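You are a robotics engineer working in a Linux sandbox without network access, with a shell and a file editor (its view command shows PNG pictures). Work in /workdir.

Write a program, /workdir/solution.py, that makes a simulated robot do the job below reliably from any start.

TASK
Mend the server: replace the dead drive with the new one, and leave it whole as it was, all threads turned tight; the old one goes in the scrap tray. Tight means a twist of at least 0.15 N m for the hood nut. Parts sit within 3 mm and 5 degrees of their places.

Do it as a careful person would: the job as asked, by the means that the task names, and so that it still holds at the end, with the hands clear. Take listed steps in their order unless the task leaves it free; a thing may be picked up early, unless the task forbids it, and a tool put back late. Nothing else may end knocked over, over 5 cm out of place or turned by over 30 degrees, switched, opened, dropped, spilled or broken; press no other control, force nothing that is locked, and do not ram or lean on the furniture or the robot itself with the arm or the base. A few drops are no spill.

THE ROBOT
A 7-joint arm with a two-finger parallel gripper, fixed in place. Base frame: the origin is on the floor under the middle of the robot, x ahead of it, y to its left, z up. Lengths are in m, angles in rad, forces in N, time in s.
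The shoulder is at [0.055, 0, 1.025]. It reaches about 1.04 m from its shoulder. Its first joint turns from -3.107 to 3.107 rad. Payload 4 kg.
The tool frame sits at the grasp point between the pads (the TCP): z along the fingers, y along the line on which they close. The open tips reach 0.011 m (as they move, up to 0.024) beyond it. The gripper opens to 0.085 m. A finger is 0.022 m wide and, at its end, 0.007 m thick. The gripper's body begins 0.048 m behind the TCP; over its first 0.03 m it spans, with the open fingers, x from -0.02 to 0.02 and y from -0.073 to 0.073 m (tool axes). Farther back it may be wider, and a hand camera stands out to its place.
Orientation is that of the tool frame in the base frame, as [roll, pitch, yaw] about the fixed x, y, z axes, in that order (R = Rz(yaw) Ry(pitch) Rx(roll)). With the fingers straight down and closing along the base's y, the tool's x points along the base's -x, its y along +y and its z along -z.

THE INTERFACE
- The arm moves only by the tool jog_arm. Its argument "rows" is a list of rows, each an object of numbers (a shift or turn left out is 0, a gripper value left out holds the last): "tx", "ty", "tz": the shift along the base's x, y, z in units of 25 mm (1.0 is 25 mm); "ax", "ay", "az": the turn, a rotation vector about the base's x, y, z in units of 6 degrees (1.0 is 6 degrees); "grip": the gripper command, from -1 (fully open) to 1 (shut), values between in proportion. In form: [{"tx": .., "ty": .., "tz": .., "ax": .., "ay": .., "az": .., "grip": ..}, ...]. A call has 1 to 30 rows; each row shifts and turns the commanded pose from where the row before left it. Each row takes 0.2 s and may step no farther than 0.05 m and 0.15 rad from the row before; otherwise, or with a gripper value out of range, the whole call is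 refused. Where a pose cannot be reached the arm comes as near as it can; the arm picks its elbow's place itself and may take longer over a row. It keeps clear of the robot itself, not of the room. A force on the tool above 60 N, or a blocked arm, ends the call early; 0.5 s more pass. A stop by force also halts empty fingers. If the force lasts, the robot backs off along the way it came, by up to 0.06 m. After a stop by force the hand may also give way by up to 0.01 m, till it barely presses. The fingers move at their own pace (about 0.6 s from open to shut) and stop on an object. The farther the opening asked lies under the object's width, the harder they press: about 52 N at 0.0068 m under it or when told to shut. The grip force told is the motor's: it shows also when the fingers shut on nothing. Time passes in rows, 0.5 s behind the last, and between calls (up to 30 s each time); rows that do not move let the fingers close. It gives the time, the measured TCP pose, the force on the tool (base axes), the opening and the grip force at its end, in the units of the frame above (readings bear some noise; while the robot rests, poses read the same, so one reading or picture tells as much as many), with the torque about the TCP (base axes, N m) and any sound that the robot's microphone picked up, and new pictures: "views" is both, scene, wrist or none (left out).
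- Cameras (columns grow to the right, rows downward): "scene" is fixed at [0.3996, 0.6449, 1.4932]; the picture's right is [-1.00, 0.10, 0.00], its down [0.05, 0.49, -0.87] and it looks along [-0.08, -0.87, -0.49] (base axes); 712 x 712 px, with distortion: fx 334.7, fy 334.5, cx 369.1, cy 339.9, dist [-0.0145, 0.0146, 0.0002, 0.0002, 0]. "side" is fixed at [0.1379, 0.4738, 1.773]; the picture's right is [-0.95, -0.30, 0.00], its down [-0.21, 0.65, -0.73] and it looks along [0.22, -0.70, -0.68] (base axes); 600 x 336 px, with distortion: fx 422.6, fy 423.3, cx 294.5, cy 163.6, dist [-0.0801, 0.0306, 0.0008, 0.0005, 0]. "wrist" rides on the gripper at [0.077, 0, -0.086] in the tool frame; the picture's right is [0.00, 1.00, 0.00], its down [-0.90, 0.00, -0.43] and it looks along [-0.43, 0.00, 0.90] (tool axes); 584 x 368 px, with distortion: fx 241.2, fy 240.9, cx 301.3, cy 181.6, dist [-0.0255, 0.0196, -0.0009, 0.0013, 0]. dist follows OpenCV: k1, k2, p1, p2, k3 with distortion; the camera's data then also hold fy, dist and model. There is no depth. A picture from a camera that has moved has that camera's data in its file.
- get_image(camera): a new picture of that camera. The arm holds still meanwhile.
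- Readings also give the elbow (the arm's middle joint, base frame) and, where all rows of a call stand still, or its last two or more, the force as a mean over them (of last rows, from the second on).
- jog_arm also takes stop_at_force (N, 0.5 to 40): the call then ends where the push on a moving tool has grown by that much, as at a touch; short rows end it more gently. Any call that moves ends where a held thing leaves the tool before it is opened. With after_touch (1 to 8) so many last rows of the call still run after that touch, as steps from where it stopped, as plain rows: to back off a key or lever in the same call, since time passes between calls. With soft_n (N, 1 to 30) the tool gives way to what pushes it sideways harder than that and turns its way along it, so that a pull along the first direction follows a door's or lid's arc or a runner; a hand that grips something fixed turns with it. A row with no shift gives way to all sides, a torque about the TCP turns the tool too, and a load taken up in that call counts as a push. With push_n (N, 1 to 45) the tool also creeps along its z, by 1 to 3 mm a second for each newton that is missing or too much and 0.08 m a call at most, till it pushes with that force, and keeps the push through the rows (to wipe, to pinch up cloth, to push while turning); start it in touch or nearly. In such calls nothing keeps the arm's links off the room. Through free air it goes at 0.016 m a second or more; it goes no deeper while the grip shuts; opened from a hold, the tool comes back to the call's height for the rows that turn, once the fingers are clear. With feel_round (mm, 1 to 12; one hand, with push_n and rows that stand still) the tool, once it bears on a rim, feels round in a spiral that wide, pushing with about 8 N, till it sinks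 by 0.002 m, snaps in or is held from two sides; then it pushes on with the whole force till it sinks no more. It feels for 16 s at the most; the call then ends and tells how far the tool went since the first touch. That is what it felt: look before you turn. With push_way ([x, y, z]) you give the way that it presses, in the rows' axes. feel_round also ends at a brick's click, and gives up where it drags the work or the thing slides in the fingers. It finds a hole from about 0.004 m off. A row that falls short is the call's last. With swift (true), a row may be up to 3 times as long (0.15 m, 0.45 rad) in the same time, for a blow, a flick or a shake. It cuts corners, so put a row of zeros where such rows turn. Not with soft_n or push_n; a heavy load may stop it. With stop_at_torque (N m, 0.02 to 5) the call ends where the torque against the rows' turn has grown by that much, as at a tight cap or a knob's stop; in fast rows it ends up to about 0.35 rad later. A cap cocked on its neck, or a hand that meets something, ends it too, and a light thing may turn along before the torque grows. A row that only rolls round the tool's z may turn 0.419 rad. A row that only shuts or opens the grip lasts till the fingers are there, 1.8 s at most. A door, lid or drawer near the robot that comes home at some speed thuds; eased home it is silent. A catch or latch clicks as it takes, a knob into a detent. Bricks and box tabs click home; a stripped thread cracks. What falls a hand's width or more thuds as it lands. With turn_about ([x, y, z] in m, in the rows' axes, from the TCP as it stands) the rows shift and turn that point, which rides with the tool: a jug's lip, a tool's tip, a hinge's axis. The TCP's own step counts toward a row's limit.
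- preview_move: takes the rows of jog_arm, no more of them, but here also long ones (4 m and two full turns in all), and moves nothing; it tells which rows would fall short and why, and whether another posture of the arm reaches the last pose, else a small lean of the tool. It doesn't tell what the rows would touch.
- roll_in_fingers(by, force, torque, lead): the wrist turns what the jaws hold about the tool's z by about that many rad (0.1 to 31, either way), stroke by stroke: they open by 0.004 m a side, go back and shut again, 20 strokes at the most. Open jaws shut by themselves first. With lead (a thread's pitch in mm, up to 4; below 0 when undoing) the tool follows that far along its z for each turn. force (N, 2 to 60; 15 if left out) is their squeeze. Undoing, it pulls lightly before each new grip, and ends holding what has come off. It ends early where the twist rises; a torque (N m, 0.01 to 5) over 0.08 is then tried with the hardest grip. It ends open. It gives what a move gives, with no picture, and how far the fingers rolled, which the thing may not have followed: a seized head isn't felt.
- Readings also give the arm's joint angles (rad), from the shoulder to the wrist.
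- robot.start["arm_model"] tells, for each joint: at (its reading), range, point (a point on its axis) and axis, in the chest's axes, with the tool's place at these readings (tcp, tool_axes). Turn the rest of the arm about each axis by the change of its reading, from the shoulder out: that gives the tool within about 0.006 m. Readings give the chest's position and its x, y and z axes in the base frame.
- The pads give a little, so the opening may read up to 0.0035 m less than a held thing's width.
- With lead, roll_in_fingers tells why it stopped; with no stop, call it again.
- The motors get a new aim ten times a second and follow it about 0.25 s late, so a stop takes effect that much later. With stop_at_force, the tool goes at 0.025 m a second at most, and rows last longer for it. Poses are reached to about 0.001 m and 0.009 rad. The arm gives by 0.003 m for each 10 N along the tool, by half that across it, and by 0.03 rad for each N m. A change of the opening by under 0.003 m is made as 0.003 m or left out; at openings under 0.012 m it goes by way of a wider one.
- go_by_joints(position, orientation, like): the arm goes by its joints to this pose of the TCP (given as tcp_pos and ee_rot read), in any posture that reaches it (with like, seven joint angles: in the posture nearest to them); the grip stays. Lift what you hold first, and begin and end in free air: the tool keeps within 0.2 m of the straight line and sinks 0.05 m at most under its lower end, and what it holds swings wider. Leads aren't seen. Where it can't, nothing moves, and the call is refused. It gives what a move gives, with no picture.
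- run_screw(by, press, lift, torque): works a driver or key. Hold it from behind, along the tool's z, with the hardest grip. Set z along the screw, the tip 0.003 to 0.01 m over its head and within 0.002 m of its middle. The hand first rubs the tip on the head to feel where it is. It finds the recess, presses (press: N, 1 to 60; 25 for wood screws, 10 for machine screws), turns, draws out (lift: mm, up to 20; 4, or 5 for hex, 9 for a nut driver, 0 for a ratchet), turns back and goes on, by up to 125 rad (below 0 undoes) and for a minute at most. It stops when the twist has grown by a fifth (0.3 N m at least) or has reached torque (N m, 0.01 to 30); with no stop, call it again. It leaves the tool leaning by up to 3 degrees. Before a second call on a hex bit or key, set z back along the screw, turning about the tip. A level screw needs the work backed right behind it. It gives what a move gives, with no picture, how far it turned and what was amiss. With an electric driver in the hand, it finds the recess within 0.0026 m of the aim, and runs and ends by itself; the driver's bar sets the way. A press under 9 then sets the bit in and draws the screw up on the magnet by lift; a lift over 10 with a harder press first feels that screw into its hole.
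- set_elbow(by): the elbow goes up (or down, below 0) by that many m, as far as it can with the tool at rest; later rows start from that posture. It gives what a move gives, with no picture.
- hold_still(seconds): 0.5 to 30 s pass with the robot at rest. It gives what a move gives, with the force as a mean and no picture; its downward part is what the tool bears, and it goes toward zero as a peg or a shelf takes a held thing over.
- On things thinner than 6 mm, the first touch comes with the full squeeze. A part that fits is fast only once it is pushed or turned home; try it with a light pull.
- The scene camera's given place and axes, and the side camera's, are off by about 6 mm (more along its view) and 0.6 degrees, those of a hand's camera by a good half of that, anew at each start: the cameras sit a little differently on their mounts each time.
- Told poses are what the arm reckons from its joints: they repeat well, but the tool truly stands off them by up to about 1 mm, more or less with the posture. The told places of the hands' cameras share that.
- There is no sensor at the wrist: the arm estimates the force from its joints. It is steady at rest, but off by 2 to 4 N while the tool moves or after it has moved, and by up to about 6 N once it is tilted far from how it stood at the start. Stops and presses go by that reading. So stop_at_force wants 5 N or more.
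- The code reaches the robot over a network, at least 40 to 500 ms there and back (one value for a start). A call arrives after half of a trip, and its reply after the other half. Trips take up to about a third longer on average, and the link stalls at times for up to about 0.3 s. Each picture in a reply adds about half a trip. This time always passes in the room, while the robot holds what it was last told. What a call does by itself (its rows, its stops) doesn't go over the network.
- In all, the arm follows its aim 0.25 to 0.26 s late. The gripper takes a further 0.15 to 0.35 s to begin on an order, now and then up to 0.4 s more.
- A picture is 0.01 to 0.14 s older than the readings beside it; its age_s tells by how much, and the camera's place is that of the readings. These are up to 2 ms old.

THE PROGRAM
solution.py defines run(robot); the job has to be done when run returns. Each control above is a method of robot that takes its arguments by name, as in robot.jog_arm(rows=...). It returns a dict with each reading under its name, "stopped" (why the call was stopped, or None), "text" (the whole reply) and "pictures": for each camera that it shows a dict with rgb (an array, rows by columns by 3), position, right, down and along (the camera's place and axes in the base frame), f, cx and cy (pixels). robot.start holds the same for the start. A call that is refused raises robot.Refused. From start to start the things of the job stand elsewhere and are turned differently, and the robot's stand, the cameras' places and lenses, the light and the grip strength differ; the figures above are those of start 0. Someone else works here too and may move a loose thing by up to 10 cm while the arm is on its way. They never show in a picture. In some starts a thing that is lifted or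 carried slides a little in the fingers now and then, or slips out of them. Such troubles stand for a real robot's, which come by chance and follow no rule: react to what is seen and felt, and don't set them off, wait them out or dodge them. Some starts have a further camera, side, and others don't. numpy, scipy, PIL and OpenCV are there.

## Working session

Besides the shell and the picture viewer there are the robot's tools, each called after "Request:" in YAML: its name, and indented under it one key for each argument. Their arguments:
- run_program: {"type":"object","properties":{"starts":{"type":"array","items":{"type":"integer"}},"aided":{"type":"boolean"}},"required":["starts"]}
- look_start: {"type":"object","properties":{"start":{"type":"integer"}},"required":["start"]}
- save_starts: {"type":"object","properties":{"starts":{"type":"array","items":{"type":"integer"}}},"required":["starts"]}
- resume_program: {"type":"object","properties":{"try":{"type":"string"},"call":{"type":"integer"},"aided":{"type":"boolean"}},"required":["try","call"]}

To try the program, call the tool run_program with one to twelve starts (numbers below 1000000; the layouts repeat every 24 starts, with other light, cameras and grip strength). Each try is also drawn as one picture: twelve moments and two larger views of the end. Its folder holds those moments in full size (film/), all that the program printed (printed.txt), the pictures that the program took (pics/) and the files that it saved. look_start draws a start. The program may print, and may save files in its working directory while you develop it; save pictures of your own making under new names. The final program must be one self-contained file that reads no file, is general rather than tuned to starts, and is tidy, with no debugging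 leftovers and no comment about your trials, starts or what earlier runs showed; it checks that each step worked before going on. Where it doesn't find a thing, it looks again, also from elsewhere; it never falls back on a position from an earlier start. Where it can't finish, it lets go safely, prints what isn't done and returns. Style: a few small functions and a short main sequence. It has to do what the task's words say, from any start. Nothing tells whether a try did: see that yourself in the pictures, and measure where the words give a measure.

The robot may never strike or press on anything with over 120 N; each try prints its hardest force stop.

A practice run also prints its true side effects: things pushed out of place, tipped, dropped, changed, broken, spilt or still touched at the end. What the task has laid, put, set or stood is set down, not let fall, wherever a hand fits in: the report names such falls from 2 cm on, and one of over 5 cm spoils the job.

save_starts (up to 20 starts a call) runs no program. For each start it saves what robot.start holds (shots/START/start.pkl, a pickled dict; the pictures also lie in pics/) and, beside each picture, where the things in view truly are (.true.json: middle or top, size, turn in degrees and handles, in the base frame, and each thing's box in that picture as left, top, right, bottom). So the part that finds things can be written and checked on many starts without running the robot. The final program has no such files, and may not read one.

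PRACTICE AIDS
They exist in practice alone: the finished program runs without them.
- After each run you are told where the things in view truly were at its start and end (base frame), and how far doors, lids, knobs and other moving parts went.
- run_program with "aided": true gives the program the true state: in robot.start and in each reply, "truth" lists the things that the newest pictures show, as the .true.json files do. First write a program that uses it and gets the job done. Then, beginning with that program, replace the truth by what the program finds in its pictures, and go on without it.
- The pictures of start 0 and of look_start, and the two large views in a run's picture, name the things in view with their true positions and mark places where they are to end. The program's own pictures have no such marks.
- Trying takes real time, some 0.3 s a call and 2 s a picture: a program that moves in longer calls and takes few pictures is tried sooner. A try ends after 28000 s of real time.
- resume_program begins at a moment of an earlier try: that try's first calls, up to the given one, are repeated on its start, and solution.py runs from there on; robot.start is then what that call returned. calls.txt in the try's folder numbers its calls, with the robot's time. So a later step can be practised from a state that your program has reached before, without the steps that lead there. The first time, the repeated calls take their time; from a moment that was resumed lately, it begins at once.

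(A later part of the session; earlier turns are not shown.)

Request:
run_program:
  starts: [1,4,6,8,11,13,14,17,19,21]
  aided: true

```text
start 1: the program ran to its end; ended at 54 s after 35 calls; force stops 0; side effects: none; picture: runs/010_start1/film.png
truly, at the start (base frame, m): server case middle [0.39, -0.606, 0.811], turned -127.0 degrees; server hood middle [0.39, -0.606, 0.856], turned -127.0 degrees; new drive middle [0.212, -0.707, 0.801], turned -135.0 degrees; hood nut middle [0.429, -0.555, 0.878], turned -127.0 degrees; hood nut middle [0.351, -0.657, 0.878], turned -127.0 degrees; scrap tray top [0.537, -0.396, 0.744], turned -135.0 degrees
truly, at the end (base frame, m): server case middle [0.39, -0.606, 0.811], turned -127.0 degrees; server hood middle [0.39, -0.606, 0.856], turned -127.0 degrees; new drive middle [0.213, -0.706, 0.802], turned -135.0 degrees; hood nut middle [0.429, -0.555, 0.878], turned -127.0 degrees; hood nut middle [0.351, -0.657, 0.878], turned -127.0 degrees; scrap tray top [0.537, -0.396, 0.744], turned -135.0 degrees; spare drive tray middle [0.212, -0.706, 0.752], turned -135.0 degrees; server leaflet middle [0.528, -0.792, 0.873], turned -129.0 degrees
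over_tray [-0.37, 0.25, 0.459, 1.25, -0.148, 1.318, 0.122] None
over_server [-0.696, 0.33, 0.602, 1.166, -0.257, 1.354, 0.187] None
c0 [-1.066, 1.094, 0.422, 0.042, -0.417, 1.969, 0.384] None
c1 [-1.059, 1.133, 0.829, 0.021, -0.815, 1.965, -0.438] None
c2 [-0.969, 1.155, 0.84, 0.346, -0.766, 1.744, -0.991] None
c3 [-0.915, 1.051, 0.693, 0.592, -0.59, 1.613, 0.637] None
c4 [-0.963, 1.079, 0.482, 0.471, -0.424, 1.632, 2.101] None
c5 [-1.058, 1.18, 0.518, 0.047, -0.511, 1.918, 2.004] None
nut [-1.124, 1.262, 0.644, 0.035, -0.642, 1.847, 0.501] None
20 jog_ stop_at_force=6 t: 31.6 p[0.3565,-0.6474,0.9077] r[3.14,-0.009,-0.644] F[0.6,0.1,1.7] M[-0.15,0.31,-0.01] gap 0.0364 gf 0.0 stopped in row 12: force
touch [-1.127, 1.279, 0.653, 0.045, -0.648, 1.817, 0.513] stopped in row 12: the force on the tool changed by as much as was asked; the commanded pose now lies on the row's line, as far along as the tool got
d0 [-1.176, 1.253, 0.819, 0.033, -0.812, 1.854, 0.88] None
d1 [-1.267, 1.278, 1.025, 0.03, -1.019, 1.838, 1.59] None
27 jog_ stop_at_force=8 t: 42.0 p[0.2113,-0.7078,0.8375] r[3.138,-0.003,0.785] F[0.6,1.1,0.6] M[-0.32,0.3,0.13] gap 0.0852 gf 0.1
d2 [-1.302, 1.354, 0.998, 0.147, -0.983, 1.707, 2.211] None
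29 jog_ t: 44.3 p[0.2111,-0.7078,0.837] r[3.14,-0.003,0.783] F[1.0,-1.0,1.3] M[-0.08,0.36,0.14] gap 0.072 gf 44.4
d3 [-1.34, 1.33, 1.051, 0.033, -1.045, 1.785, 2.155] None
33 jog_ stop_at_force=8 t: 50.7 p[0.2118,-0.7068,0.837] r[3.14,-0.002,0.784] F[0.5,0.0,-1.1] M[-0.31,0.24,0.14] gap 0.072 gf 44.8 stopped in row 11: force

start 4: the program ran to its end; ended at 61 s after 35 calls; force stops 0; side effects: none; picture: runs/010_start4/film.png
truly, at the start (base frame, m): server case middle [0.2, -0.618, 0.811], turned -168.0 degrees; server hood middle [0.2, -0.618, 0.856], turned -168.0 degrees; new drive middle [-0.05, -0.55, 0.801], turned 180.0 degrees; hood nut middle [0.262, -0.605, 0.878], turned -168.0 degrees; hood nut middle [0.137, -0.632, 0.878], turned -168.0 degrees; scrap tray top [0.4, -0.56, 0.744], turned 180.0 degrees; scrap tray middle [0.4, -0.56, 0.757], turned 180.0 degrees
truly, at the end (base frame, m): server case middle [0.2, -0.618, 0.811], turned -168.0 degrees; server hood middle [0.2, -0.618, 0.856], turned -168.0 degrees; new drive middle [-0.049, -0.548, 0.802], turned -180.0 degrees; hood nut middle [0.262, -0.605, 0.878], turned -168.0 degrees; hood nut middle [0.137, -0.632, 0.878], turned -168.0 degrees; scrap tray top [0.4, -0.56, 0.744], turned 180.0 degrees; spare drive tray middle [-0.049, -0.548, 0.752], turned -180.0 degrees; server leaflet middle [0.128, -0.829, 0.873], turned -174.0 degrees
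over_tray [-1.058, 0.311, -0.044, 1.147, 0.017, 1.335, 0.0] None
over_server [-1.318, 0.274, 0.063, 1.199, -0.038, 1.318, 0.04] None
c0 [-1.319, 0.873, 0.094, 0.59, -0.068, 1.686, 0.009] None
c1 [-1.25, 0.866, 0.328, 0.681, -0.25, 1.62, -1.484] None
c2 [-1.244, 0.883, 0.325, 0.876, -0.255, 1.414, -1.436] None
c3 [-1.36, 0.815, -0.023, 0.991, 0.017, 1.326, -0.019] None
c4 [-1.452, 0.908, -0.326, 0.85, 0.26, 1.415, 1.412] None
c5 [-1.447, 0.88, -0.321, 0.672, 0.246, 1.614, 1.454] None
nut [-1.461, 0.894, -0.024, 0.867, 0.021, 1.381, 0.08] None
20 jog_ stop_at_force=6 t: 33.2 p[0.1367,-0.6322,0.8949] r[3.142,0.0,-1.361] F[-3.7,1.0,2.7] M[-0.15,-0.61,-0.15] gap 0.036 gf 0.2 stopped in row 16: force
touch [-1.461, 0.911, -0.023, 0.911, 0.017, 1.319, 0.082] stopped in row 16: the force on the tool changed by as much as was asked; the commanded pose now lies on the row's line, as far along as the tool got
d0 [-1.932, 0.674, -0.323, 1.14, 0.206, 1.356, 1.63] None
d1 [-1.929, 0.74, -0.3, 1.283, 0.222, 1.152, 1.611] None
27 jog_ stop_at_force=8 t: 43.8 p[-0.0498,-0.55,0.8374] r[-3.14,0.0,-0.003] F[-2.5,-0.4,2.5] M[0.08,-0.39,-0.19] gap 0.0853 gf 0.0
d2 [-1.92, 0.815, -0.278, 1.356, 0.239, 1.005, 1.593] None
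29 jog_ t: 46.0 p[-0.0499,-0.5502,0.8382] r[3.141,0.0,0.003] F[-1.7,-0.7,3.1] M[0.15,-0.25,-0.26] gap 0.0719 gf 40.9
d3 [-1.934, 0.675, -0.326, 1.14, 0.208, 1.36, 1.635] None
33 jog_ stop_at_force=8 t: 57.8 p[-0.0501,-0.551,0.8571] r[-3.14,0.0,-0.005] F[-3.1,1.9,-1.0] M[-0.21,-0.49,-0.39] gap 0.0719 gf 40.4 stopped in row 4: force

start 6: the program ran to its end; ended at 58 s after 35 calls; force stops 0; side effects: none; picture: runs/010_start6/film.png
truly, at the start (base frame, m): server case middle [0.328, -0.495, 0.811], turned -135.0 degrees; server hood middle [0.328, -0.495, 0.856], turned -135.0 degrees; new drive middle [0.194, -0.658, 0.801], turned -135.0 degrees; hood nut middle [0.373, -0.45, 0.878], turned -135.0 degrees; hood nut middle [0.283, -0.541, 0.878], turned -135.0 degrees; scrap tray top [0.518, -0.345, 0.744], turned -135.0 degrees; scrap tray middle [0.518, -0.345, 0.757], turned -135.0 degrees
truly, at the end (base frame, m): server case middle [0.328, -0.495, 0.811], turned -135.0 degrees; server hood middle [0.328, -0.495, 0.856], turned -135.0 degrees; new drive middle [0.194, -0.657, 0.801], turned -135.0 degrees; hood nut middle [0.373, -0.45, 0.878], turned -135.0 degrees; hood nut middle [0.283, -0.541, 0.878], turned -135.0 degrees; scrap tray top [0.518, -0.345, 0.744], turned -135.0 degrees; spare drive tray middle [0.194, -0.658, 0.752], turned -135.0 degrees; server leaflet middle [0.564, -0.682, 0.873], turned -150.0 degrees
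over_tray [-0.885, 0.136, -0.278, 1.382, 0.045, 1.279, -0.028] None
over_server [-1.206, 0.106, -0.147, 1.41, 0.019, 1.274, -0.007] None
c0 [-1.143, 0.646, -0.14, 1.033, 0.087, 1.471, 0.237] None
c1 [-0.977, 0.644, 0.202, 1.101, -0.126, 1.405, -1.194] None
c2 [-0.984, 0.7, 0.208, 1.225, -0.136, 1.232, -1.171] None
c3 [-1.189, 0.661, -0.183, 1.312, 0.119, 1.182, 0.222] None
c4 [-1.358, 0.757, -0.592, 1.239, 0.412, 1.262, 1.552] None
c5 [-1.353, 0.717, -0.599, 1.08, 0.382, 1.443, 1.62] None
nut [-1.283, 0.766, -0.202, 1.141, 0.145, 1.248, 0.311] None
20 jog_ stop_at_force=6 t: 30.8 p[0.2819,-0.5411,0.8947] r[-3.136,0.0,-0.787] F[2.0,0.0,0.3] M[0.05,0.38,0.11] gap 0.0364 gf 0.1 stopped in row 16: force
touch [-1.281, 0.789, -0.194, 1.182, 0.143, 1.185, 0.302] stopped in row 16: the force on the tool changed by as much as was asked; the commanded pose now lies on the row's line, as far along as the tool got
d0 [-1.442, 1.051, -0.412, 0.387, 0.358, 1.731, 2.068] None
d1 [-1.492, 1.058, -0.447, 0.648, 0.387, 1.485, 2.016] None
27 jog_ stop_at_force=8 t: 40.4 p[0.194,-0.6586,0.8374] r[3.14,0.0,0.789] F[0.5,-1.2,-1.3] M[0.06,0.21,-0.05] gap 0.0852 gf 0.1
d2 [-1.506, 1.103, -0.433, 0.757, 0.394, 1.337, 1.993] None
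29 jog_ t: 42.1 p[0.1944,-0.6586,0.8376] r[3.14,0.001,0.783] F[0.5,1.0,-0.4] M[-0.11,0.08,-0.02] gap 0.072 gf 43.8
d3 [-1.44, 1.051, -0.417, 0.387, 0.368, 1.731, 2.068] None
33 jog_ stop_at_force=8 t: 54.2 p[0.1942,-0.6581,0.8378] r[-3.138,-0.002,0.789] F[1.0,1.1,-0.2] M[-0.17,0.06,0.01] gap 0.072 gf 43.9 stopped in row 10: force

start 8: the program ran to its end; ended at 58 s after 35 calls; force stops 0; side effects: none; picture: runs/010_start8/film.png
truly, at the start (base frame, m): server case middle [0.246, -0.562, 0.811], turned 164.0 degrees; server hood middle [0.246, -0.562, 0.856], turned 164.0 degrees; new drive middle [0.0, -0.5, 0.801], turned 180.0 degrees; hood nut middle [0.307, -0.579, 0.878], turned 164.0 degrees; hood nut middle [0.184, -0.545, 0.878], turned 164.0 degrees; scrap tray top [0.45, -0.51, 0.744], turned 180.0 degrees; scrap tray middle [0.45, -0.51, 0.757], turned 180.0 degrees
truly, at the end (base frame, m): server case middle [0.246, -0.562, 0.811], turned 164.0 degrees; server hood middle [0.246, -0.562, 0.856], turned 164.0 degrees; new drive middle [0.0, -0.501, 0.802], turned -180.0 degrees; hood nut middle [0.307, -0.579, 0.878], turned 164.0 degrees; hood nut middle [0.184, -0.545, 0.878], turned 164.0 degrees; scrap tray top [0.45, -0.51, 0.744], turned 180.0 degrees; spare drive tray middle [0.0, -0.501, 0.752], turned 180.0 degrees; server leaflet middle [0.226, -0.777, 0.873], turned -176.0 degrees
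over_tray [-0.81, 0.293, 0.171, 1.175, -0.07, 1.325, 0.061] None
over_server [-1.004, 0.175, 0.326, 1.332, -0.086, 1.299, 0.077] None
c0 [-1.096, 0.735, 0.38, 0.892, -0.248, 1.555, -0.459] None
c1 [-0.962, 0.777, 0.703, 0.963, -0.471, 1.538, -1.899] None
c2 [-0.946, 0.806, 0.688, 1.147, -0.489, 1.344, -1.836] None
c3 [-1.068, 0.737, 0.332, 1.178, -0.227, 1.265, -0.457] None
c4 [-1.251, 0.782, -0.028, 1.059, 0.021, 1.304, 0.941] None
c5 [-1.269, 0.723, -0.03, 0.948, 0.014, 1.468, 0.965] None
nut [-1.187, 0.7, 0.302, 1.278, -0.206, 1.199, -0.349] None
20 jog_ stop_at_force=6 t: 30.4 p[0.1841,-0.5449,0.8946] r[-3.134,0.002,-1.855] F[-0.9,-1.0,0.1] M[0.14,-0.02,0.17] gap 0.0357 gf 0.1 stopped in row 15: force
touch [-1.192, 0.723, 0.297, 1.319, -0.223, 1.129, -0.342] stopped in row 15: the force on the tool changed by as much as was asked; the commanded pose now lies on the row's line, as far along as the tool got
d0 [-1.735, 0.511, -0.068, 1.396, 0.037, 1.232, 1.669] None
d1 [-1.731, 0.599, -0.059, 1.518, 0.038, 1.03, 1.667] None
27 jog_ stop_at_force=8 t: 40.4 p[-0.0002,-0.5001,0.836] r[-3.136,-0.002,-0.005] F[0.9,-1.5,-1.0] M[0.15,0.13,0.14] gap 0.0847 gf 0.1
d2 [-1.738, 0.689, -0.072, 1.592, 0.058, 0.867, 1.641] None
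29 jog_ t: 42.4 p[0.0,-0.4998,0.8367] r[-3.138,-0.002,-0.005] F[0.9,-1.0,-1.0] M[0.03,0.15,0.11] gap 0.0718 gf 43.3
d3 [-1.74, 0.511, -0.077, 1.391, 0.042, 1.237, 1.662] None
33 jog_ stop_at_force=8 t: 54.9 p[0.0003,-0.5006,0.8367] r[3.142,0.002,0.003] F[-0.1,0.5,-3.0] M[-0.11,0.18,0.32] gap 0.0718 gf 43.4 stopped in row 11: force

start 11: the program ran to its end; ended at 60 s after 35 calls; force stops 0; side effects: none; picture: runs/010_start11/film.png
truly, at the start (base frame, m): server case middle [0.114, -0.592, 0.811], turned 178.0 degrees; server hood middle [0.114, -0.592, 0.856], turned 178.0 degrees; new drive middle [-0.046, -0.554, 0.801], turned -179.0 degrees; hood nut middle [0.178, -0.594, 0.878], turned 178.0 degrees; hood nut middle [0.05, -0.589, 0.878], turned 178.0 degrees; scrap tray top [0.404, -0.559, 0.744], turned -179.0 degrees; scrap tray middle [0.404, -0.559, 0.757], turned -179.0 degrees; spare drive tray middle [-0.046, -0.554, 0.752], turned -179.0 degrees
truly, at the end (base frame, m): server case middle [0.114, -0.592, 0.811], turned 178.0 degrees; server hood middle [0.114, -0.592, 0.856], turned 178.0 degrees; new drive middle [-0.046, -0.553, 0.802], turned -179.0 degrees; hood nut middle [0.178, -0.594, 0.878], turned 178.0 degrees; hood nut middle [0.05, -0.589, 0.878], turned 178.0 degrees; scrap tray top [0.404, -0.559, 0.744], turned -179.0 degrees; spare drive tray middle [-0.046, -0.553, 0.752], turned -179.0 degrees; server leaflet middle [0.143, -0.853, 0.873], turned 167.0 degrees
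over_tray [-1.246, 0.34, -0.351, 1.129, 0.147, 1.346, -0.084] None
over_server [-1.627, 0.182, -0.173, 1.323, 0.03, 1.288, -0.012] None
c0 [-1.529, 0.733, -0.124, 0.876, 0.089, 1.536, -0.175] None
c1 [-1.395, 0.733, 0.201, 0.932, -0.134, 1.489, -1.618] None
c2 [-1.403, 0.766, 0.206, 1.094, -0.148, 1.297, -1.58] None
c3 [-1.555, 0.73, -0.155, 1.175, 0.108, 1.246, -0.201] None
c4 [-1.7, 0.836, -0.536, 1.058, 0.396, 1.346, 1.189] None
c5 [-1.695, 0.785, -0.536, 0.923, 0.37, 1.51, 1.243] None
nut [-1.674, 0.775, -0.178, 1.121, 0.133, 1.255, -0.099] None
20 jog_ stop_at_force=6 t: 31.9 p[0.0495,-0.5901,0.8947] r[-3.142,0.0,-1.604] F[-0.4,-0.7,0.7] M[0.0,-0.06,-0.04] gap 0.0356 gf 0.0 stopped in row 17: force
touch [-1.672, 0.799, -0.169, 1.159, 0.131, 1.194, -0.099] stopped in row 17: the force on the tool changed by as much as was asked; the commanded pose now lies on the row's line, as far along as the tool got
d0 [-2.012, 0.717, -0.525, 1.112, 0.34, 1.391, 1.566] None
d1 [-2.025, 0.784, -0.517, 1.269, 0.386, 1.183, 1.506] None
27 jog_ stop_at_force=8 t: 41.9 p[-0.0465,-0.5535,0.8369] r[3.14,0.0,0.014] F[0.0,-0.3,1.5] M[-0.05,0.15,0.08] gap 0.0848 gf 0.1
d2 [-2.014, 0.855, -0.48, 1.346, 0.415, 1.038, 1.48] None
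29 jog_ t: 44.1 p[-0.0465,-0.5532,0.8372] r[3.14,0.0,0.014] F[-0.1,-0.1,1.6] M[-0.12,0.11,0.11] gap 0.072 gf 40.7
d3 [-2.016, 0.719, -0.532, 1.115, 0.347, 1.389, 1.55] None
33 jog_ stop_at_force=8 t: 56.7 p[-0.0463,-0.5534,0.8373] r[-3.136,0.003,0.016] F[1.7,-0.4,0.7] M[0.14,0.4,0.08] gap 0.072 gf 40.2 stopped in row 10: force

start 13: the program ran to its end; ended at 54 s after 35 calls; force stops 0; side effects: none; picture: runs/010_start13/film.png
truly, at the start (base frame, m): server case middle [0.09, -0.632, 0.811], turned -168.0 degrees; server hood middle [0.09, -0.632, 0.856], turned -168.0 degrees; new drive middle [-0.15, -0.55, 0.801], turned 180.0 degrees; hood nut middle [0.153, -0.619, 0.878], turned -168.0 degrees; hood nut middle [0.028, -0.646, 0.878], turned -168.0 degrees; scrap tray top [0.3, -0.56, 0.744], turned 180.0 degrees; spare drive tray middle [-0.15, -0.55, 0.752], turned 180.0 degrees
truly, at the end (base frame, m): server case middle [0.09, -0.632, 0.811], turned -168.0 degrees; server hood middle [0.09, -0.632, 0.856], turned -168.0 degrees; new drive middle [-0.151, -0.551, 0.802], turned 180.0 degrees; hood nut middle [0.153, -0.619, 0.878], turned -168.0 degrees; hood nut middle [0.028, -0.646, 0.878], turned -168.0 degrees; scrap tray top [0.3, -0.56, 0.744], turned 180.0 degrees; spare drive tray middle [-0.151, -0.55, 0.752], turned 180.0 degrees; server leaflet middle [0.107, -0.853, 0.873], turned -174.0 degrees
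over_tray [-1.365, 0.232, -0.262, 1.262, 0.077, 1.307, -0.044] None
over_server [-1.618, 0.278, -0.122, 1.197, 0.035, 1.318, -0.012] None
c0 [-1.548, 0.873, -0.087, 0.592, 0.07, 1.682, 0.141] None
c1 [-1.468, 0.852, 0.169, 0.696, -0.122, 1.593, -1.358] None
c2 [-1.475, 0.88, 0.171, 0.866, -0.129, 1.403, -1.323] None
c3 [-1.599, 0.826, -0.166, 0.984, 0.126, 1.34, 0.094] None
c4 [-1.688, 0.918, -0.492, 0.873, 0.391, 1.421, 1.524] None
c5 [-1.665, 0.899, -0.482, 0.663, 0.374, 1.635, 1.583] None
nut [-1.696, 0.929, -0.208, 0.813, 0.169, 1.408, 0.185] None
20 jog_ stop_at_force=6 t: 27.5 p[0.0269,-0.6462,0.8948] r[-3.136,0.004,-1.36] F[1.4,-1.0,2.2] M[0.13,0.21,0.21] gap 0.0355 gf 0.0 stopped in row 16: force
touch [-1.698, 0.958, -0.202, 0.834, 0.164, 1.367, 0.187] stopped in row 16: the force on the tool changed by as much as was asked; the commanded pose now lies on the row's line, as far along as the tool got
d0 [-2.15, 0.771, -0.492, 0.998, 0.337, 1.438, 1.747] None
d1 [-2.154, 0.831, -0.459, 1.152, 0.354, 1.232, 1.707] None
27 jog_ stop_at_force=8 t: 36.0 p[-0.1498,-0.5501,0.8371] r[3.14,0.0,-0.002] F[0.9,0.2,1.9] M[-0.03,0.26,0.34] gap 0.0847 gf 0.0
d2 [-2.157, 0.901, -0.454, 1.232, 0.396, 1.093, 1.672] None
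29 jog_ t: 37.9 p[-0.1499,-0.5498,0.8374] r[3.14,0.0,-0.002] F[0.5,0.8,1.9] M[-0.07,0.23,0.29] gap 0.072 gf 41.2
d3 [-2.136, 0.778, -0.471, 0.984, 0.325, 1.452, 1.744] None
33 jog_ stop_at_force=8 t: 50.7 p[-0.1506,-0.5508,0.8374] r[-3.141,0.0,-0.002] F[0.7,0.8,-0.1] M[-0.02,-0.01,0.26] gap 0.072 gf 41.9 stopped in row 13: force

start 14: the program ran to its end; ended at 52 s after 38 calls; force stops 0; side effects: none; picture: runs/010_start14/film.png
truly, at the start (base frame, m): server case middle [0.421, 0.535, 0.811], turned 0.0 degrees; server hood middle [0.421, 0.535, 0.856], turned 0.0 degrees; new drive middle [0.631, 0.556, 0.801], turned 0.0 degrees; hood nut middle [0.357, 0.535, 0.878], turned 0.0 degrees; hood nut middle [0.485, 0.535, 0.878], turned 0.0 degrees; scrap tray top [0.181, 0.564, 0.744], turned 0.0 degrees
truly, at the end (base frame, m): server case middle [0.421, 0.535, 0.811], turned 0.0 degrees; server hood middle [0.421, 0.535, 0.856], turned 0.0 degrees; new drive middle [0.631, 0.556, 0.801], turned 0.0 degrees; hood nut middle [0.357, 0.535, 0.878], turned 0.0 degrees; hood nut middle [0.485, 0.535, 0.878], turned 0.0 degrees; scrap tray top [0.181, 0.564, 0.744], turned 0.0 degrees; spare drive tray middle [0.631, 0.556, 0.752], turned 0.0 degrees; server leaflet middle [0.465, 0.864, 0.873], turned 12.0 degrees; scrap tray middle [0.181, 0.564, 0.757], turned 0.0 degrees
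1.731, 0.147, 0.077, 1.443, -0.024, 1.525, 1.319] None
c0 [1.1, 0.937, 0.55, 0.496, -0.443, 1.77, 0.726] None
c1 [1.171, 0.948, 0.754, 0.597, -0.593, 1.721, -0.77] None
c2 [1.201, 0.995, 0.766, 0.759, -0.618, 1.552, -0.7] None
c3 [1.134, 0.881, 0.459, 0.911, -0.354, 1.414, 0.798] None
c4 [1.044, 0.897, 0.147, 0.833, -0.112, 1.421, 2.211] None
c5 [1.014, 0.909, 0.136, 0.576, -0.105, 1.66, 2.204] None
nut [0.988, 1.072, 0.421, 0.511, -0.368, 1.597, 0.778] None
20 jog_ stop_at_force=6 t: 26.0 p[0.4852,0.5338,0.8944] r[-3.14,-0.002,1.567] F[0.7,-1.0,2.2] M[0.2,0.06,0.02] gap 0.0361 gf 0.6 stopped in row 16: force
touch [0.998, 1.077, 0.412, 0.586, -0.363, 1.52, 0.792] stopped in row 16: the force on the tool changed by as much as was asked; the commanded pose now lies on the row's line, as far along as the tool got
d0 [0.902, 1.171, 0.429, 0.047, -0.422, 1.923, 0.745] None
d1 [0.894, 1.187, 0.428, 0.023, -0.422, 1.927, 0.799] None
27 jog_ stop_at_force=8 t: 32.8 p[0.5057,0.534,0.9642] r[3.128,-0.002,1.825] F[-1.3,-1.3,1.1] M[-0.03,-0.13,0.1] gap 0.0851 gf 0.1 out of reach,approached as far as the arm can: row 5 (row 5: joint 4 at its end (1 is at the shoulder); short by 0.006 m and 0.035 rad)
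28 jog_ stop_at_force=8 t: 35.7 p[0.5175,0.5342,0.9497] r[3.122,-0.007,1.972] F[-0.3,-0.1,-0.5] M[0.11,0.0,0.03] gap 0.0851 gf 0.0 out of reach,approached as far as the arm can: row 5 (row 5: joint 4 at its end (1 is at the shoulder); short by 0.006 m and 0.035 rad)
d2 [0.873, 1.229, 0.735, 0.023, -0.728, 1.876, 1.115] None
30 jog_ t: 38.1 p[0.5179,0.5339,0.9499] r[3.122,-0.009,1.972] F[0.0,-0.4,-0.4] M[0.12,0.0,0.01] gap 0.0 gf 31.2
d3 [0.873, 1.223, 0.75, 0.037, -0.74, 1.866, 1.176] None
34 jog_ stop_at_force=8 t: 43.8 p[0.5338,0.5341,0.9312] r[3.109,-0.012,2.19] F[-0.3,0.3,-0.8] M[0.01,0.11,-0.18] gap 0.0 gf 31.5 out of reach,approached as far as the arm can: row 8 (row 8: joint 4 at its end (1 is at the shoulder); short by 0.003 m and 0.017 rad)
35 jog_ stop_at_force=8 t: 46.1 p[0.5407,0.5335,0.9206] r[3.103,-0.007,2.285] F[-0.2,-1.3,0.7] M[-0.05,-0.01,0.16] gap 0.0 gf 31.1 out of reach,approached as far as the arm can: row 8 (row 8: joint 4 at its end (1 is at the shoulder); short by 0.004 m and 0.017 rad)
36 jog_ stop_at_force=8 t: 48.5 p[0.5472,0.5335,0.9113] r[3.098,-0.007,2.367] F[0.2,0.2,0.8] M[-0.02,-0.06,0.16] gap 0.0 gf 31.1 out of reach,approached as far as the arm can: row 7 (row 7: joint 4 at its end (1 is at the shoulder); short by 0.003 m and 0.017 rad)

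start 17: the program ran to its end; ended at 56 s after 35 calls; force stops 0; side effects: none; picture: runs/010_start17/film.png
truly, at the start (base frame, m): server case middle [0.214, -0.568, 0.811], turned 153.0 degrees; server hood middle [0.214, -0.568, 0.856], turned 153.0 degrees; new drive middle [0.0, -0.5, 0.801], turned 180.0 degrees; hood nut middle [0.271, -0.596, 0.878], turned 153.0 degrees; hood nut middle [0.157, -0.539, 0.878], turned 153.0 degrees; scrap tray top [0.45, -0.51, 0.744], turned 180.0 degrees; scrap tray middle [0.45, -0.51, 0.757], turned 180.0 degrees
truly, at the end (base frame, m): server case middle [0.214, -0.568, 0.811], turned 153.0 degrees; server hood middle [0.214, -0.568, 0.856], turned 153.0 degrees; new drive middle [0.0, -0.5, 0.802], turned 180.0 degrees; hood nut middle [0.271, -0.596, 0.878], turned 153.0 degrees; hood nut middle [0.157, -0.539, 0.878], turned 153.0 degrees; scrap tray top [0.45, -0.51, 0.744], turned 180.0 degrees; spare drive tray middle [0.0, -0.5, 0.752], turned -180.0 degrees; server leaflet middle [0.187, -0.814, 0.873], turned 175.0 degrees
over_tray [-0.853, 0.3, 0.113, 1.161, -0.051, 1.339, 0.051] None
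over_server [-1.077, 0.159, 0.297, 1.354, -0.079, 1.283, 0.073] None
c0 [-1.154, 0.721, 0.367, 0.911, -0.234, 1.546, -0.607] None
c1 [-1.014, 0.766, 0.695, 0.979, -0.457, 1.529, -2.028] None
c2 [-0.997, 0.794, 0.682, 1.168, -0.48, 1.333, -1.976] None
c3 [-1.121, 0.731, 0.326, 1.185, -0.225, 1.265, -0.609] None
c4 [-1.312, 0.773, -0.033, 1.077, 0.023, 1.293, 0.815] None
c5 [-1.339, 0.716, -0.063, 0.962, 0.038, 1.464, 0.815] None
nut [-1.22, 0.672, 0.311, 1.332, -0.202, 1.169, -0.492] None
20 jog_ stop_at_force=6 t: 30.0 p[0.1572,-0.5386,0.8944] r[3.138,-0.004,-2.037] F[-1.2,-1.9,-0.8] M[0.42,-0.09,0.07] gap 0.0357 gf 0.1 stopped in row 16: force
touch [-1.22, 0.7, 0.307, 1.368, -0.213, 1.107, -0.482] stopped in row 16: the force on the tool changed by as much as was asked; the commanded pose now lies on the row's line, as far along as the tool got
d0 [-1.758, 0.515, -0.101, 1.391, 0.049, 1.232, 1.655] None
d1 [-1.766, 0.6, -0.12, 1.524, 0.082, 1.023, 1.625] None
27 jog_ stop_at_force=8 t: 39.5 p[-0.0005,-0.4995,0.8375] r[-3.14,0.002,0.002] F[-0.9,-1.3,0.3] M[0.1,-0.13,-0.03] gap 0.0853 gf 0.1
d2 [-1.759, 0.688, -0.108, 1.595, 0.093, 0.866, 1.616] None
29 jog_ t: 41.5 p[0.0002,-0.4997,0.8372] r[3.141,0.002,-0.004] F[-3.1,-1.0,0.9] M[0.21,-0.4,0.01] gap 0.0721 gf 38.2
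d3 [-1.763, 0.517, -0.117, 1.386, 0.063, 1.241, 1.646] None
33 jog_ stop_at_force=8 t: 53.4 p[0.0003,-0.4996,0.8374] r[3.141,0.002,-0.003] F[-1.6,0.0,-3.6] M[0.09,-0.15,-0.03] gap 0.0721 gf 38.3 stopped in row 10: force

start 19: the program ran to its end; ended at 53 s after 35 calls; force stops 0; side effects: none; picture: runs/010_start19/film.png
truly, at the start (base frame, m): server case middle [0.233, -0.558, 0.811], turned -178.0 degrees; server hood middle [0.233, -0.558, 0.856], turned -178.0 degrees; new drive middle [0.0, -0.5, 0.801], turned 180.0 degrees; hood nut middle [0.297, -0.555, 0.878], turned -178.0 degrees; hood nut middle [0.169, -0.56, 0.878], turned -178.0 degrees; scrap tray top [0.45, -0.51, 0.744], turned 180.0 degrees; scrap tray middle [0.45, -0.51, 0.757], turned 180.0 degrees
truly, at the end (base frame, m): server case middle [0.233, -0.558, 0.811], turned -178.0 degrees; server hood middle [0.233, -0.558, 0.856], turned -178.0 degrees; new drive middle [-0.001, -0.5, 0.802], turned 180.0 degrees; hood nut middle [0.297, -0.555, 0.878], turned -178.0 degrees; hood nut middle [0.169, -0.56, 0.878], turned -178.0 degrees; scrap tray top [0.45, -0.51, 0.744], turned 180.0 degrees; spare drive tray middle [0.0, -0.5, 0.752], turned 180.0 degrees; server leaflet middle [0.138, -0.784, 0.873], turned 180.0 degrees
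over_tray [-0.911, 0.297, 0.019, 1.164, -0.012, 1.328, 0.021] None
over_server [-1.121, 0.148, 0.194, 1.365, -0.044, 1.281, 0.051] None
c0 [-1.19, 0.703, 0.185, 0.925, -0.117, 1.529, -0.206] None
c1 [-1.031, 0.728, 0.534, 1.002, -0.339, 1.487, -1.625] None
c2 [-1.04, 0.764, 0.518, 1.162, -0.368, 1.3, -1.574] None
c3 [-1.192, 0.693, 0.136, 1.232, -0.093, 1.222, -0.209] None
c4 [-1.374, 0.77, -0.246, 1.114, 0.178, 1.276, 1.176] None
c5 [-1.382, 0.717, -0.246, 0.981, 0.161, 1.461, 1.213] None
nut [-1.326, 0.716, 0.106, 1.223, -0.077, 1.203, -0.101] None
20 jog_ stop_at_force=6 t: 28.3 p[0.1688,-0.5605,0.8937] r[-3.138,-0.002,-1.536] F[-1.3,0.0,2.5] M[0.18,-0.21,0.11] gap 0.0364 gf 0.0 stopped in row 17: force
touch [-1.326, 0.742, 0.108, 1.262, -0.084, 1.14, -0.096] stopped in row 17: the force on the tool changed by as much as was asked; the commanded pose now lies on the row's line, as far along as the tool got
d0 [-1.834, 0.525, -0.232, 1.384, 0.12, 1.243, 1.593] None
d1 [-1.822, 0.609, -0.211, 1.518, 0.141, 1.031, 1.58] None
27 jog_ stop_at_force=8 t: 37.0 p[0.0001,-0.4998,0.8372] r[-3.14,0.002,0.003] F[0.1,-0.7,1.6] M[0.2,0.08,0.17] gap 0.0851 gf 0.0
d2 [-1.81, 0.695, -0.19, 1.592, 0.161, 0.873, 1.562] None
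29 jog_ t: 38.8 p[0.0005,-0.4996,0.8376] r[3.141,0.002,-0.004] F[0.0,-0.1,2.5] M[0.11,0.01,0.1] gap 0.0721 gf 48.7
d3 [-1.819, 0.524, -0.208, 1.384, 0.108, 1.243, 1.609] None
33 jog_ stop_at_force=8 t: 50.6 p[-0.0003,-0.4996,0.8378] r[3.142,0.0,-0.005] F[0.1,-1.6,-1.5] M[0.31,0.02,0.07] gap 0.0721 gf 48.6 stopped in row 10: force

start 21: the program ran to its end; ended at 65 s after 35 calls; force stops 0; side effects: none; picture: runs/010_start21/film.png
truly, at the start (base frame, m): server case middle [0.568, -0.486, 0.811], turned -133.0 degrees; server hood middle [0.568, -0.486, 0.856], turned -133.0 degrees; new drive middle [0.353, -0.636, 0.801], turned -135.0 degrees; hood nut middle [0.612, -0.439, 0.878], turned -133.0 degrees; hood nut middle [0.524, -0.532, 0.878], turned -133.0 degrees; scrap tray top [0.679, -0.325, 0.744], turned -135.0 degrees; scrap tray middle [0.679, -0.325, 0.757], turned -135.0 degrees
truly, at the end (base frame, m): server case middle [0.568, -0.486, 0.811], turned -133.0 degrees; server hood middle [0.568, -0.486, 0.856], turned -133.0 degrees; new drive middle [0.353, -0.636, 0.802], turned -135.0 degrees; hood nut middle [0.612, -0.439, 0.878], turned -133.0 degrees; hood nut middle [0.524, -0.532, 0.878], turned -133.0 degrees; scrap tray top [0.679, -0.325, 0.744], turned -135.0 degrees; spare drive tray middle [0.353, -0.636, 0.752], turned -135.0 degrees; server leaflet middle [0.697, -0.675, 0.873], turned -148.0 degrees
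over_tray [-0.269, 0.307, 0.339, 1.164, -0.136, 1.335, 0.101] None
over_server [-0.483, 0.318, 0.442, 1.162, -0.183, 1.344, 0.131] None
c0 [-0.756, 1.086, 0.396, 0.037, -0.389, 1.962, 0.026] None
c1 [-0.747, 1.107, 0.675, 0.023, -0.656, 1.963, -0.34] None
c2 [-0.75, 1.229, 0.672, 0.098, -0.654, 1.833, -1.515] None
c3 [-0.646, 1.079, 0.583, 0.489, -0.51, 1.641, 0.159] None
c4 [-0.73, 1.218, 0.398, 0.126, -0.384, 1.803, 1.604] None
c5 [-0.744, 1.236, 0.454, 0.04, -0.447, 1.864, 1.585] None
nut [-0.845, 1.264, 0.506, 0.04, -0.503, 1.84, 0.112] None
20 jog_ stop_at_force=6 t: 35.3 p[0.5247,-0.5326,0.8946] r[-3.138,-0.002,-0.752] F[0.7,0.8,1.9] M[0.21,0.0,0.2] gap 0.036 gf 0.5 stopped in row 17: force
touch [-0.791, 1.211, 0.548, 0.279, -0.517, 1.689, 0.182] stopped in row 17: the force on the tool changed by as much as was asked; the commanded pose now lies on the row's line, as far along as the tool got
d0 [-1.052, 1.201, 0.874, 0.023, -0.86, 1.916, 1.478] None
d1 [-1.021, 1.187, 0.81, 0.37, -0.749, 1.689, 2.072] None
27 jog_ stop_at_force=8 t: 47.1 p[0.3532,-0.6356,0.8367] r[-3.137,0.0,0.784] F[1.0,0.2,1.7] M[-0.14,0.23,0.16] gap 0.0848 gf 0.1
d2 [-0.972, 1.223, 0.791, 0.534, -0.731, 1.532, 2.126] None
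29 jog_ t: 49.4 p[0.3534,-0.6356,0.8371] r[-3.138,-0.004,0.784] F[2.3,-0.2,1.3] M[0.18,-0.07,0.17] gap 0.0719 gf 33.6
d3 [-1.126, 1.223, 0.768, 0.028, -0.757, 1.89, 1.93] None
33 jog_ stop_at_force=8 t: 61.0 p[0.3528,-0.6361,0.837] r[-3.138,-0.007,0.78] F[1.1,0.4,-0.2] M[0.11,0.19,0.32] gap 0.0719 gf 33.2 stopped in row 10: force
```

```bash
cd /workdir; ls runs; ls runs/01*/log.pkl
```

```text
003_start0
004_start0
005_start0
006_start0
007_start0
008_start0
009_start0
010_start1
010_start11
010_start13
010_start14
010_start17
010_start19
010_start21
010_start4
010_start6
010_start8
runs/010_start1/log.pkl
runs/010_start11/log.pkl
runs/010_start13/log.pkl
runs/010_start14/log.pkl
runs/010_start17/log.pkl
runs/010_start19/log.pkl
runs/010_start21/log.pkl
runs/010_start4/log.pkl
runs/010_start6/log.pkl
runs/010_start8/log.pkl
```

```bash
cd /workdir && for d in runs/010_start*; do cp $d/log.pkl data/a_${d##*start}.pkl; done; python3 - <<'E'
import json,glob,pickle,numpy as np,cv2
for s in range(24):
    T=[t for f in sorted(glob.glob(f'shots/{s}/pics/*.true.json')) for t in json.load(open(f))['things']]
    r=lambda n:max(np.hypot((t.get('centre') or t['top'])[0]-0.055,(t.get('centre') or t['top'])[1]) for t in T if t['name']==n)
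    print(s,*[f'{r(n):.3f}' for n in ('server case','hood nut','new drive','scrap tray')],end=' | ' if s%3<2 else '\n')
rows=[]
for s in (4,11,14,21):
    L={e['tag']:e for e in pickle.load(open(f'data/a_{s}.pkl','rb'))['log']}
    rows.append(np.hstack([L[t]['pic']['rgb'][:,:,::-1] for t in ('over_server','c4','d3')]))
cv2.imwrite('pics/a.jpg',np.vstack(rows),[1,92])
m=pickle.load(open('shots/0/start.pkl','rb'))['arm_model']
P=np.array(m['point']); print(np.linalg.norm(P[3]-P[1]),np.linalg.norm(P[5]-P[3]),np.linalg.norm(m['tcp']-P[5]))
E
```

```text
0 0.611 0.617 0.631 0.594 | 1 0.692 0.721 0.724 0.624 | 2 0.631 0.640 0.631 0.594
3 0.687 0.710 0.656 0.656 | 4 0.635 0.639 0.560 0.658 | 5 0.691 0.721 0.724 0.624
6 0.565 0.587 0.673 0.577 | 7 0.699 0.730 0.724 0.624 | 8 0.594 0.631 0.503 0.645
9 0.580 0.607 0.450 0.640 | 10 0.588 0.607 0.508 0.640 | 11 0.595 0.607 0.563 0.659
12 0.697 0.733 0.724 0.624 | 13 0.633 0.647 0.587 0.611 | 14 0.648 0.686 0.801 0.578
15 0.674 0.687 0.683 0.575 | 16 0.671 0.692 0.692 0.634 | 17 0.590 0.634 0.503 0.645
18 0.591 0.628 0.503 0.645 | 19 0.586 0.605 0.503 0.645 | 20 0.569 0.574 0.503 0.645
21 0.707 0.709 0.702 0.704 | 22 0.665 0.675 0.656 0.655 | 23 0.696 0.706 0.656 0.656
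0.4207691409787557 0.3144174772495956 0.30950042003202516
```

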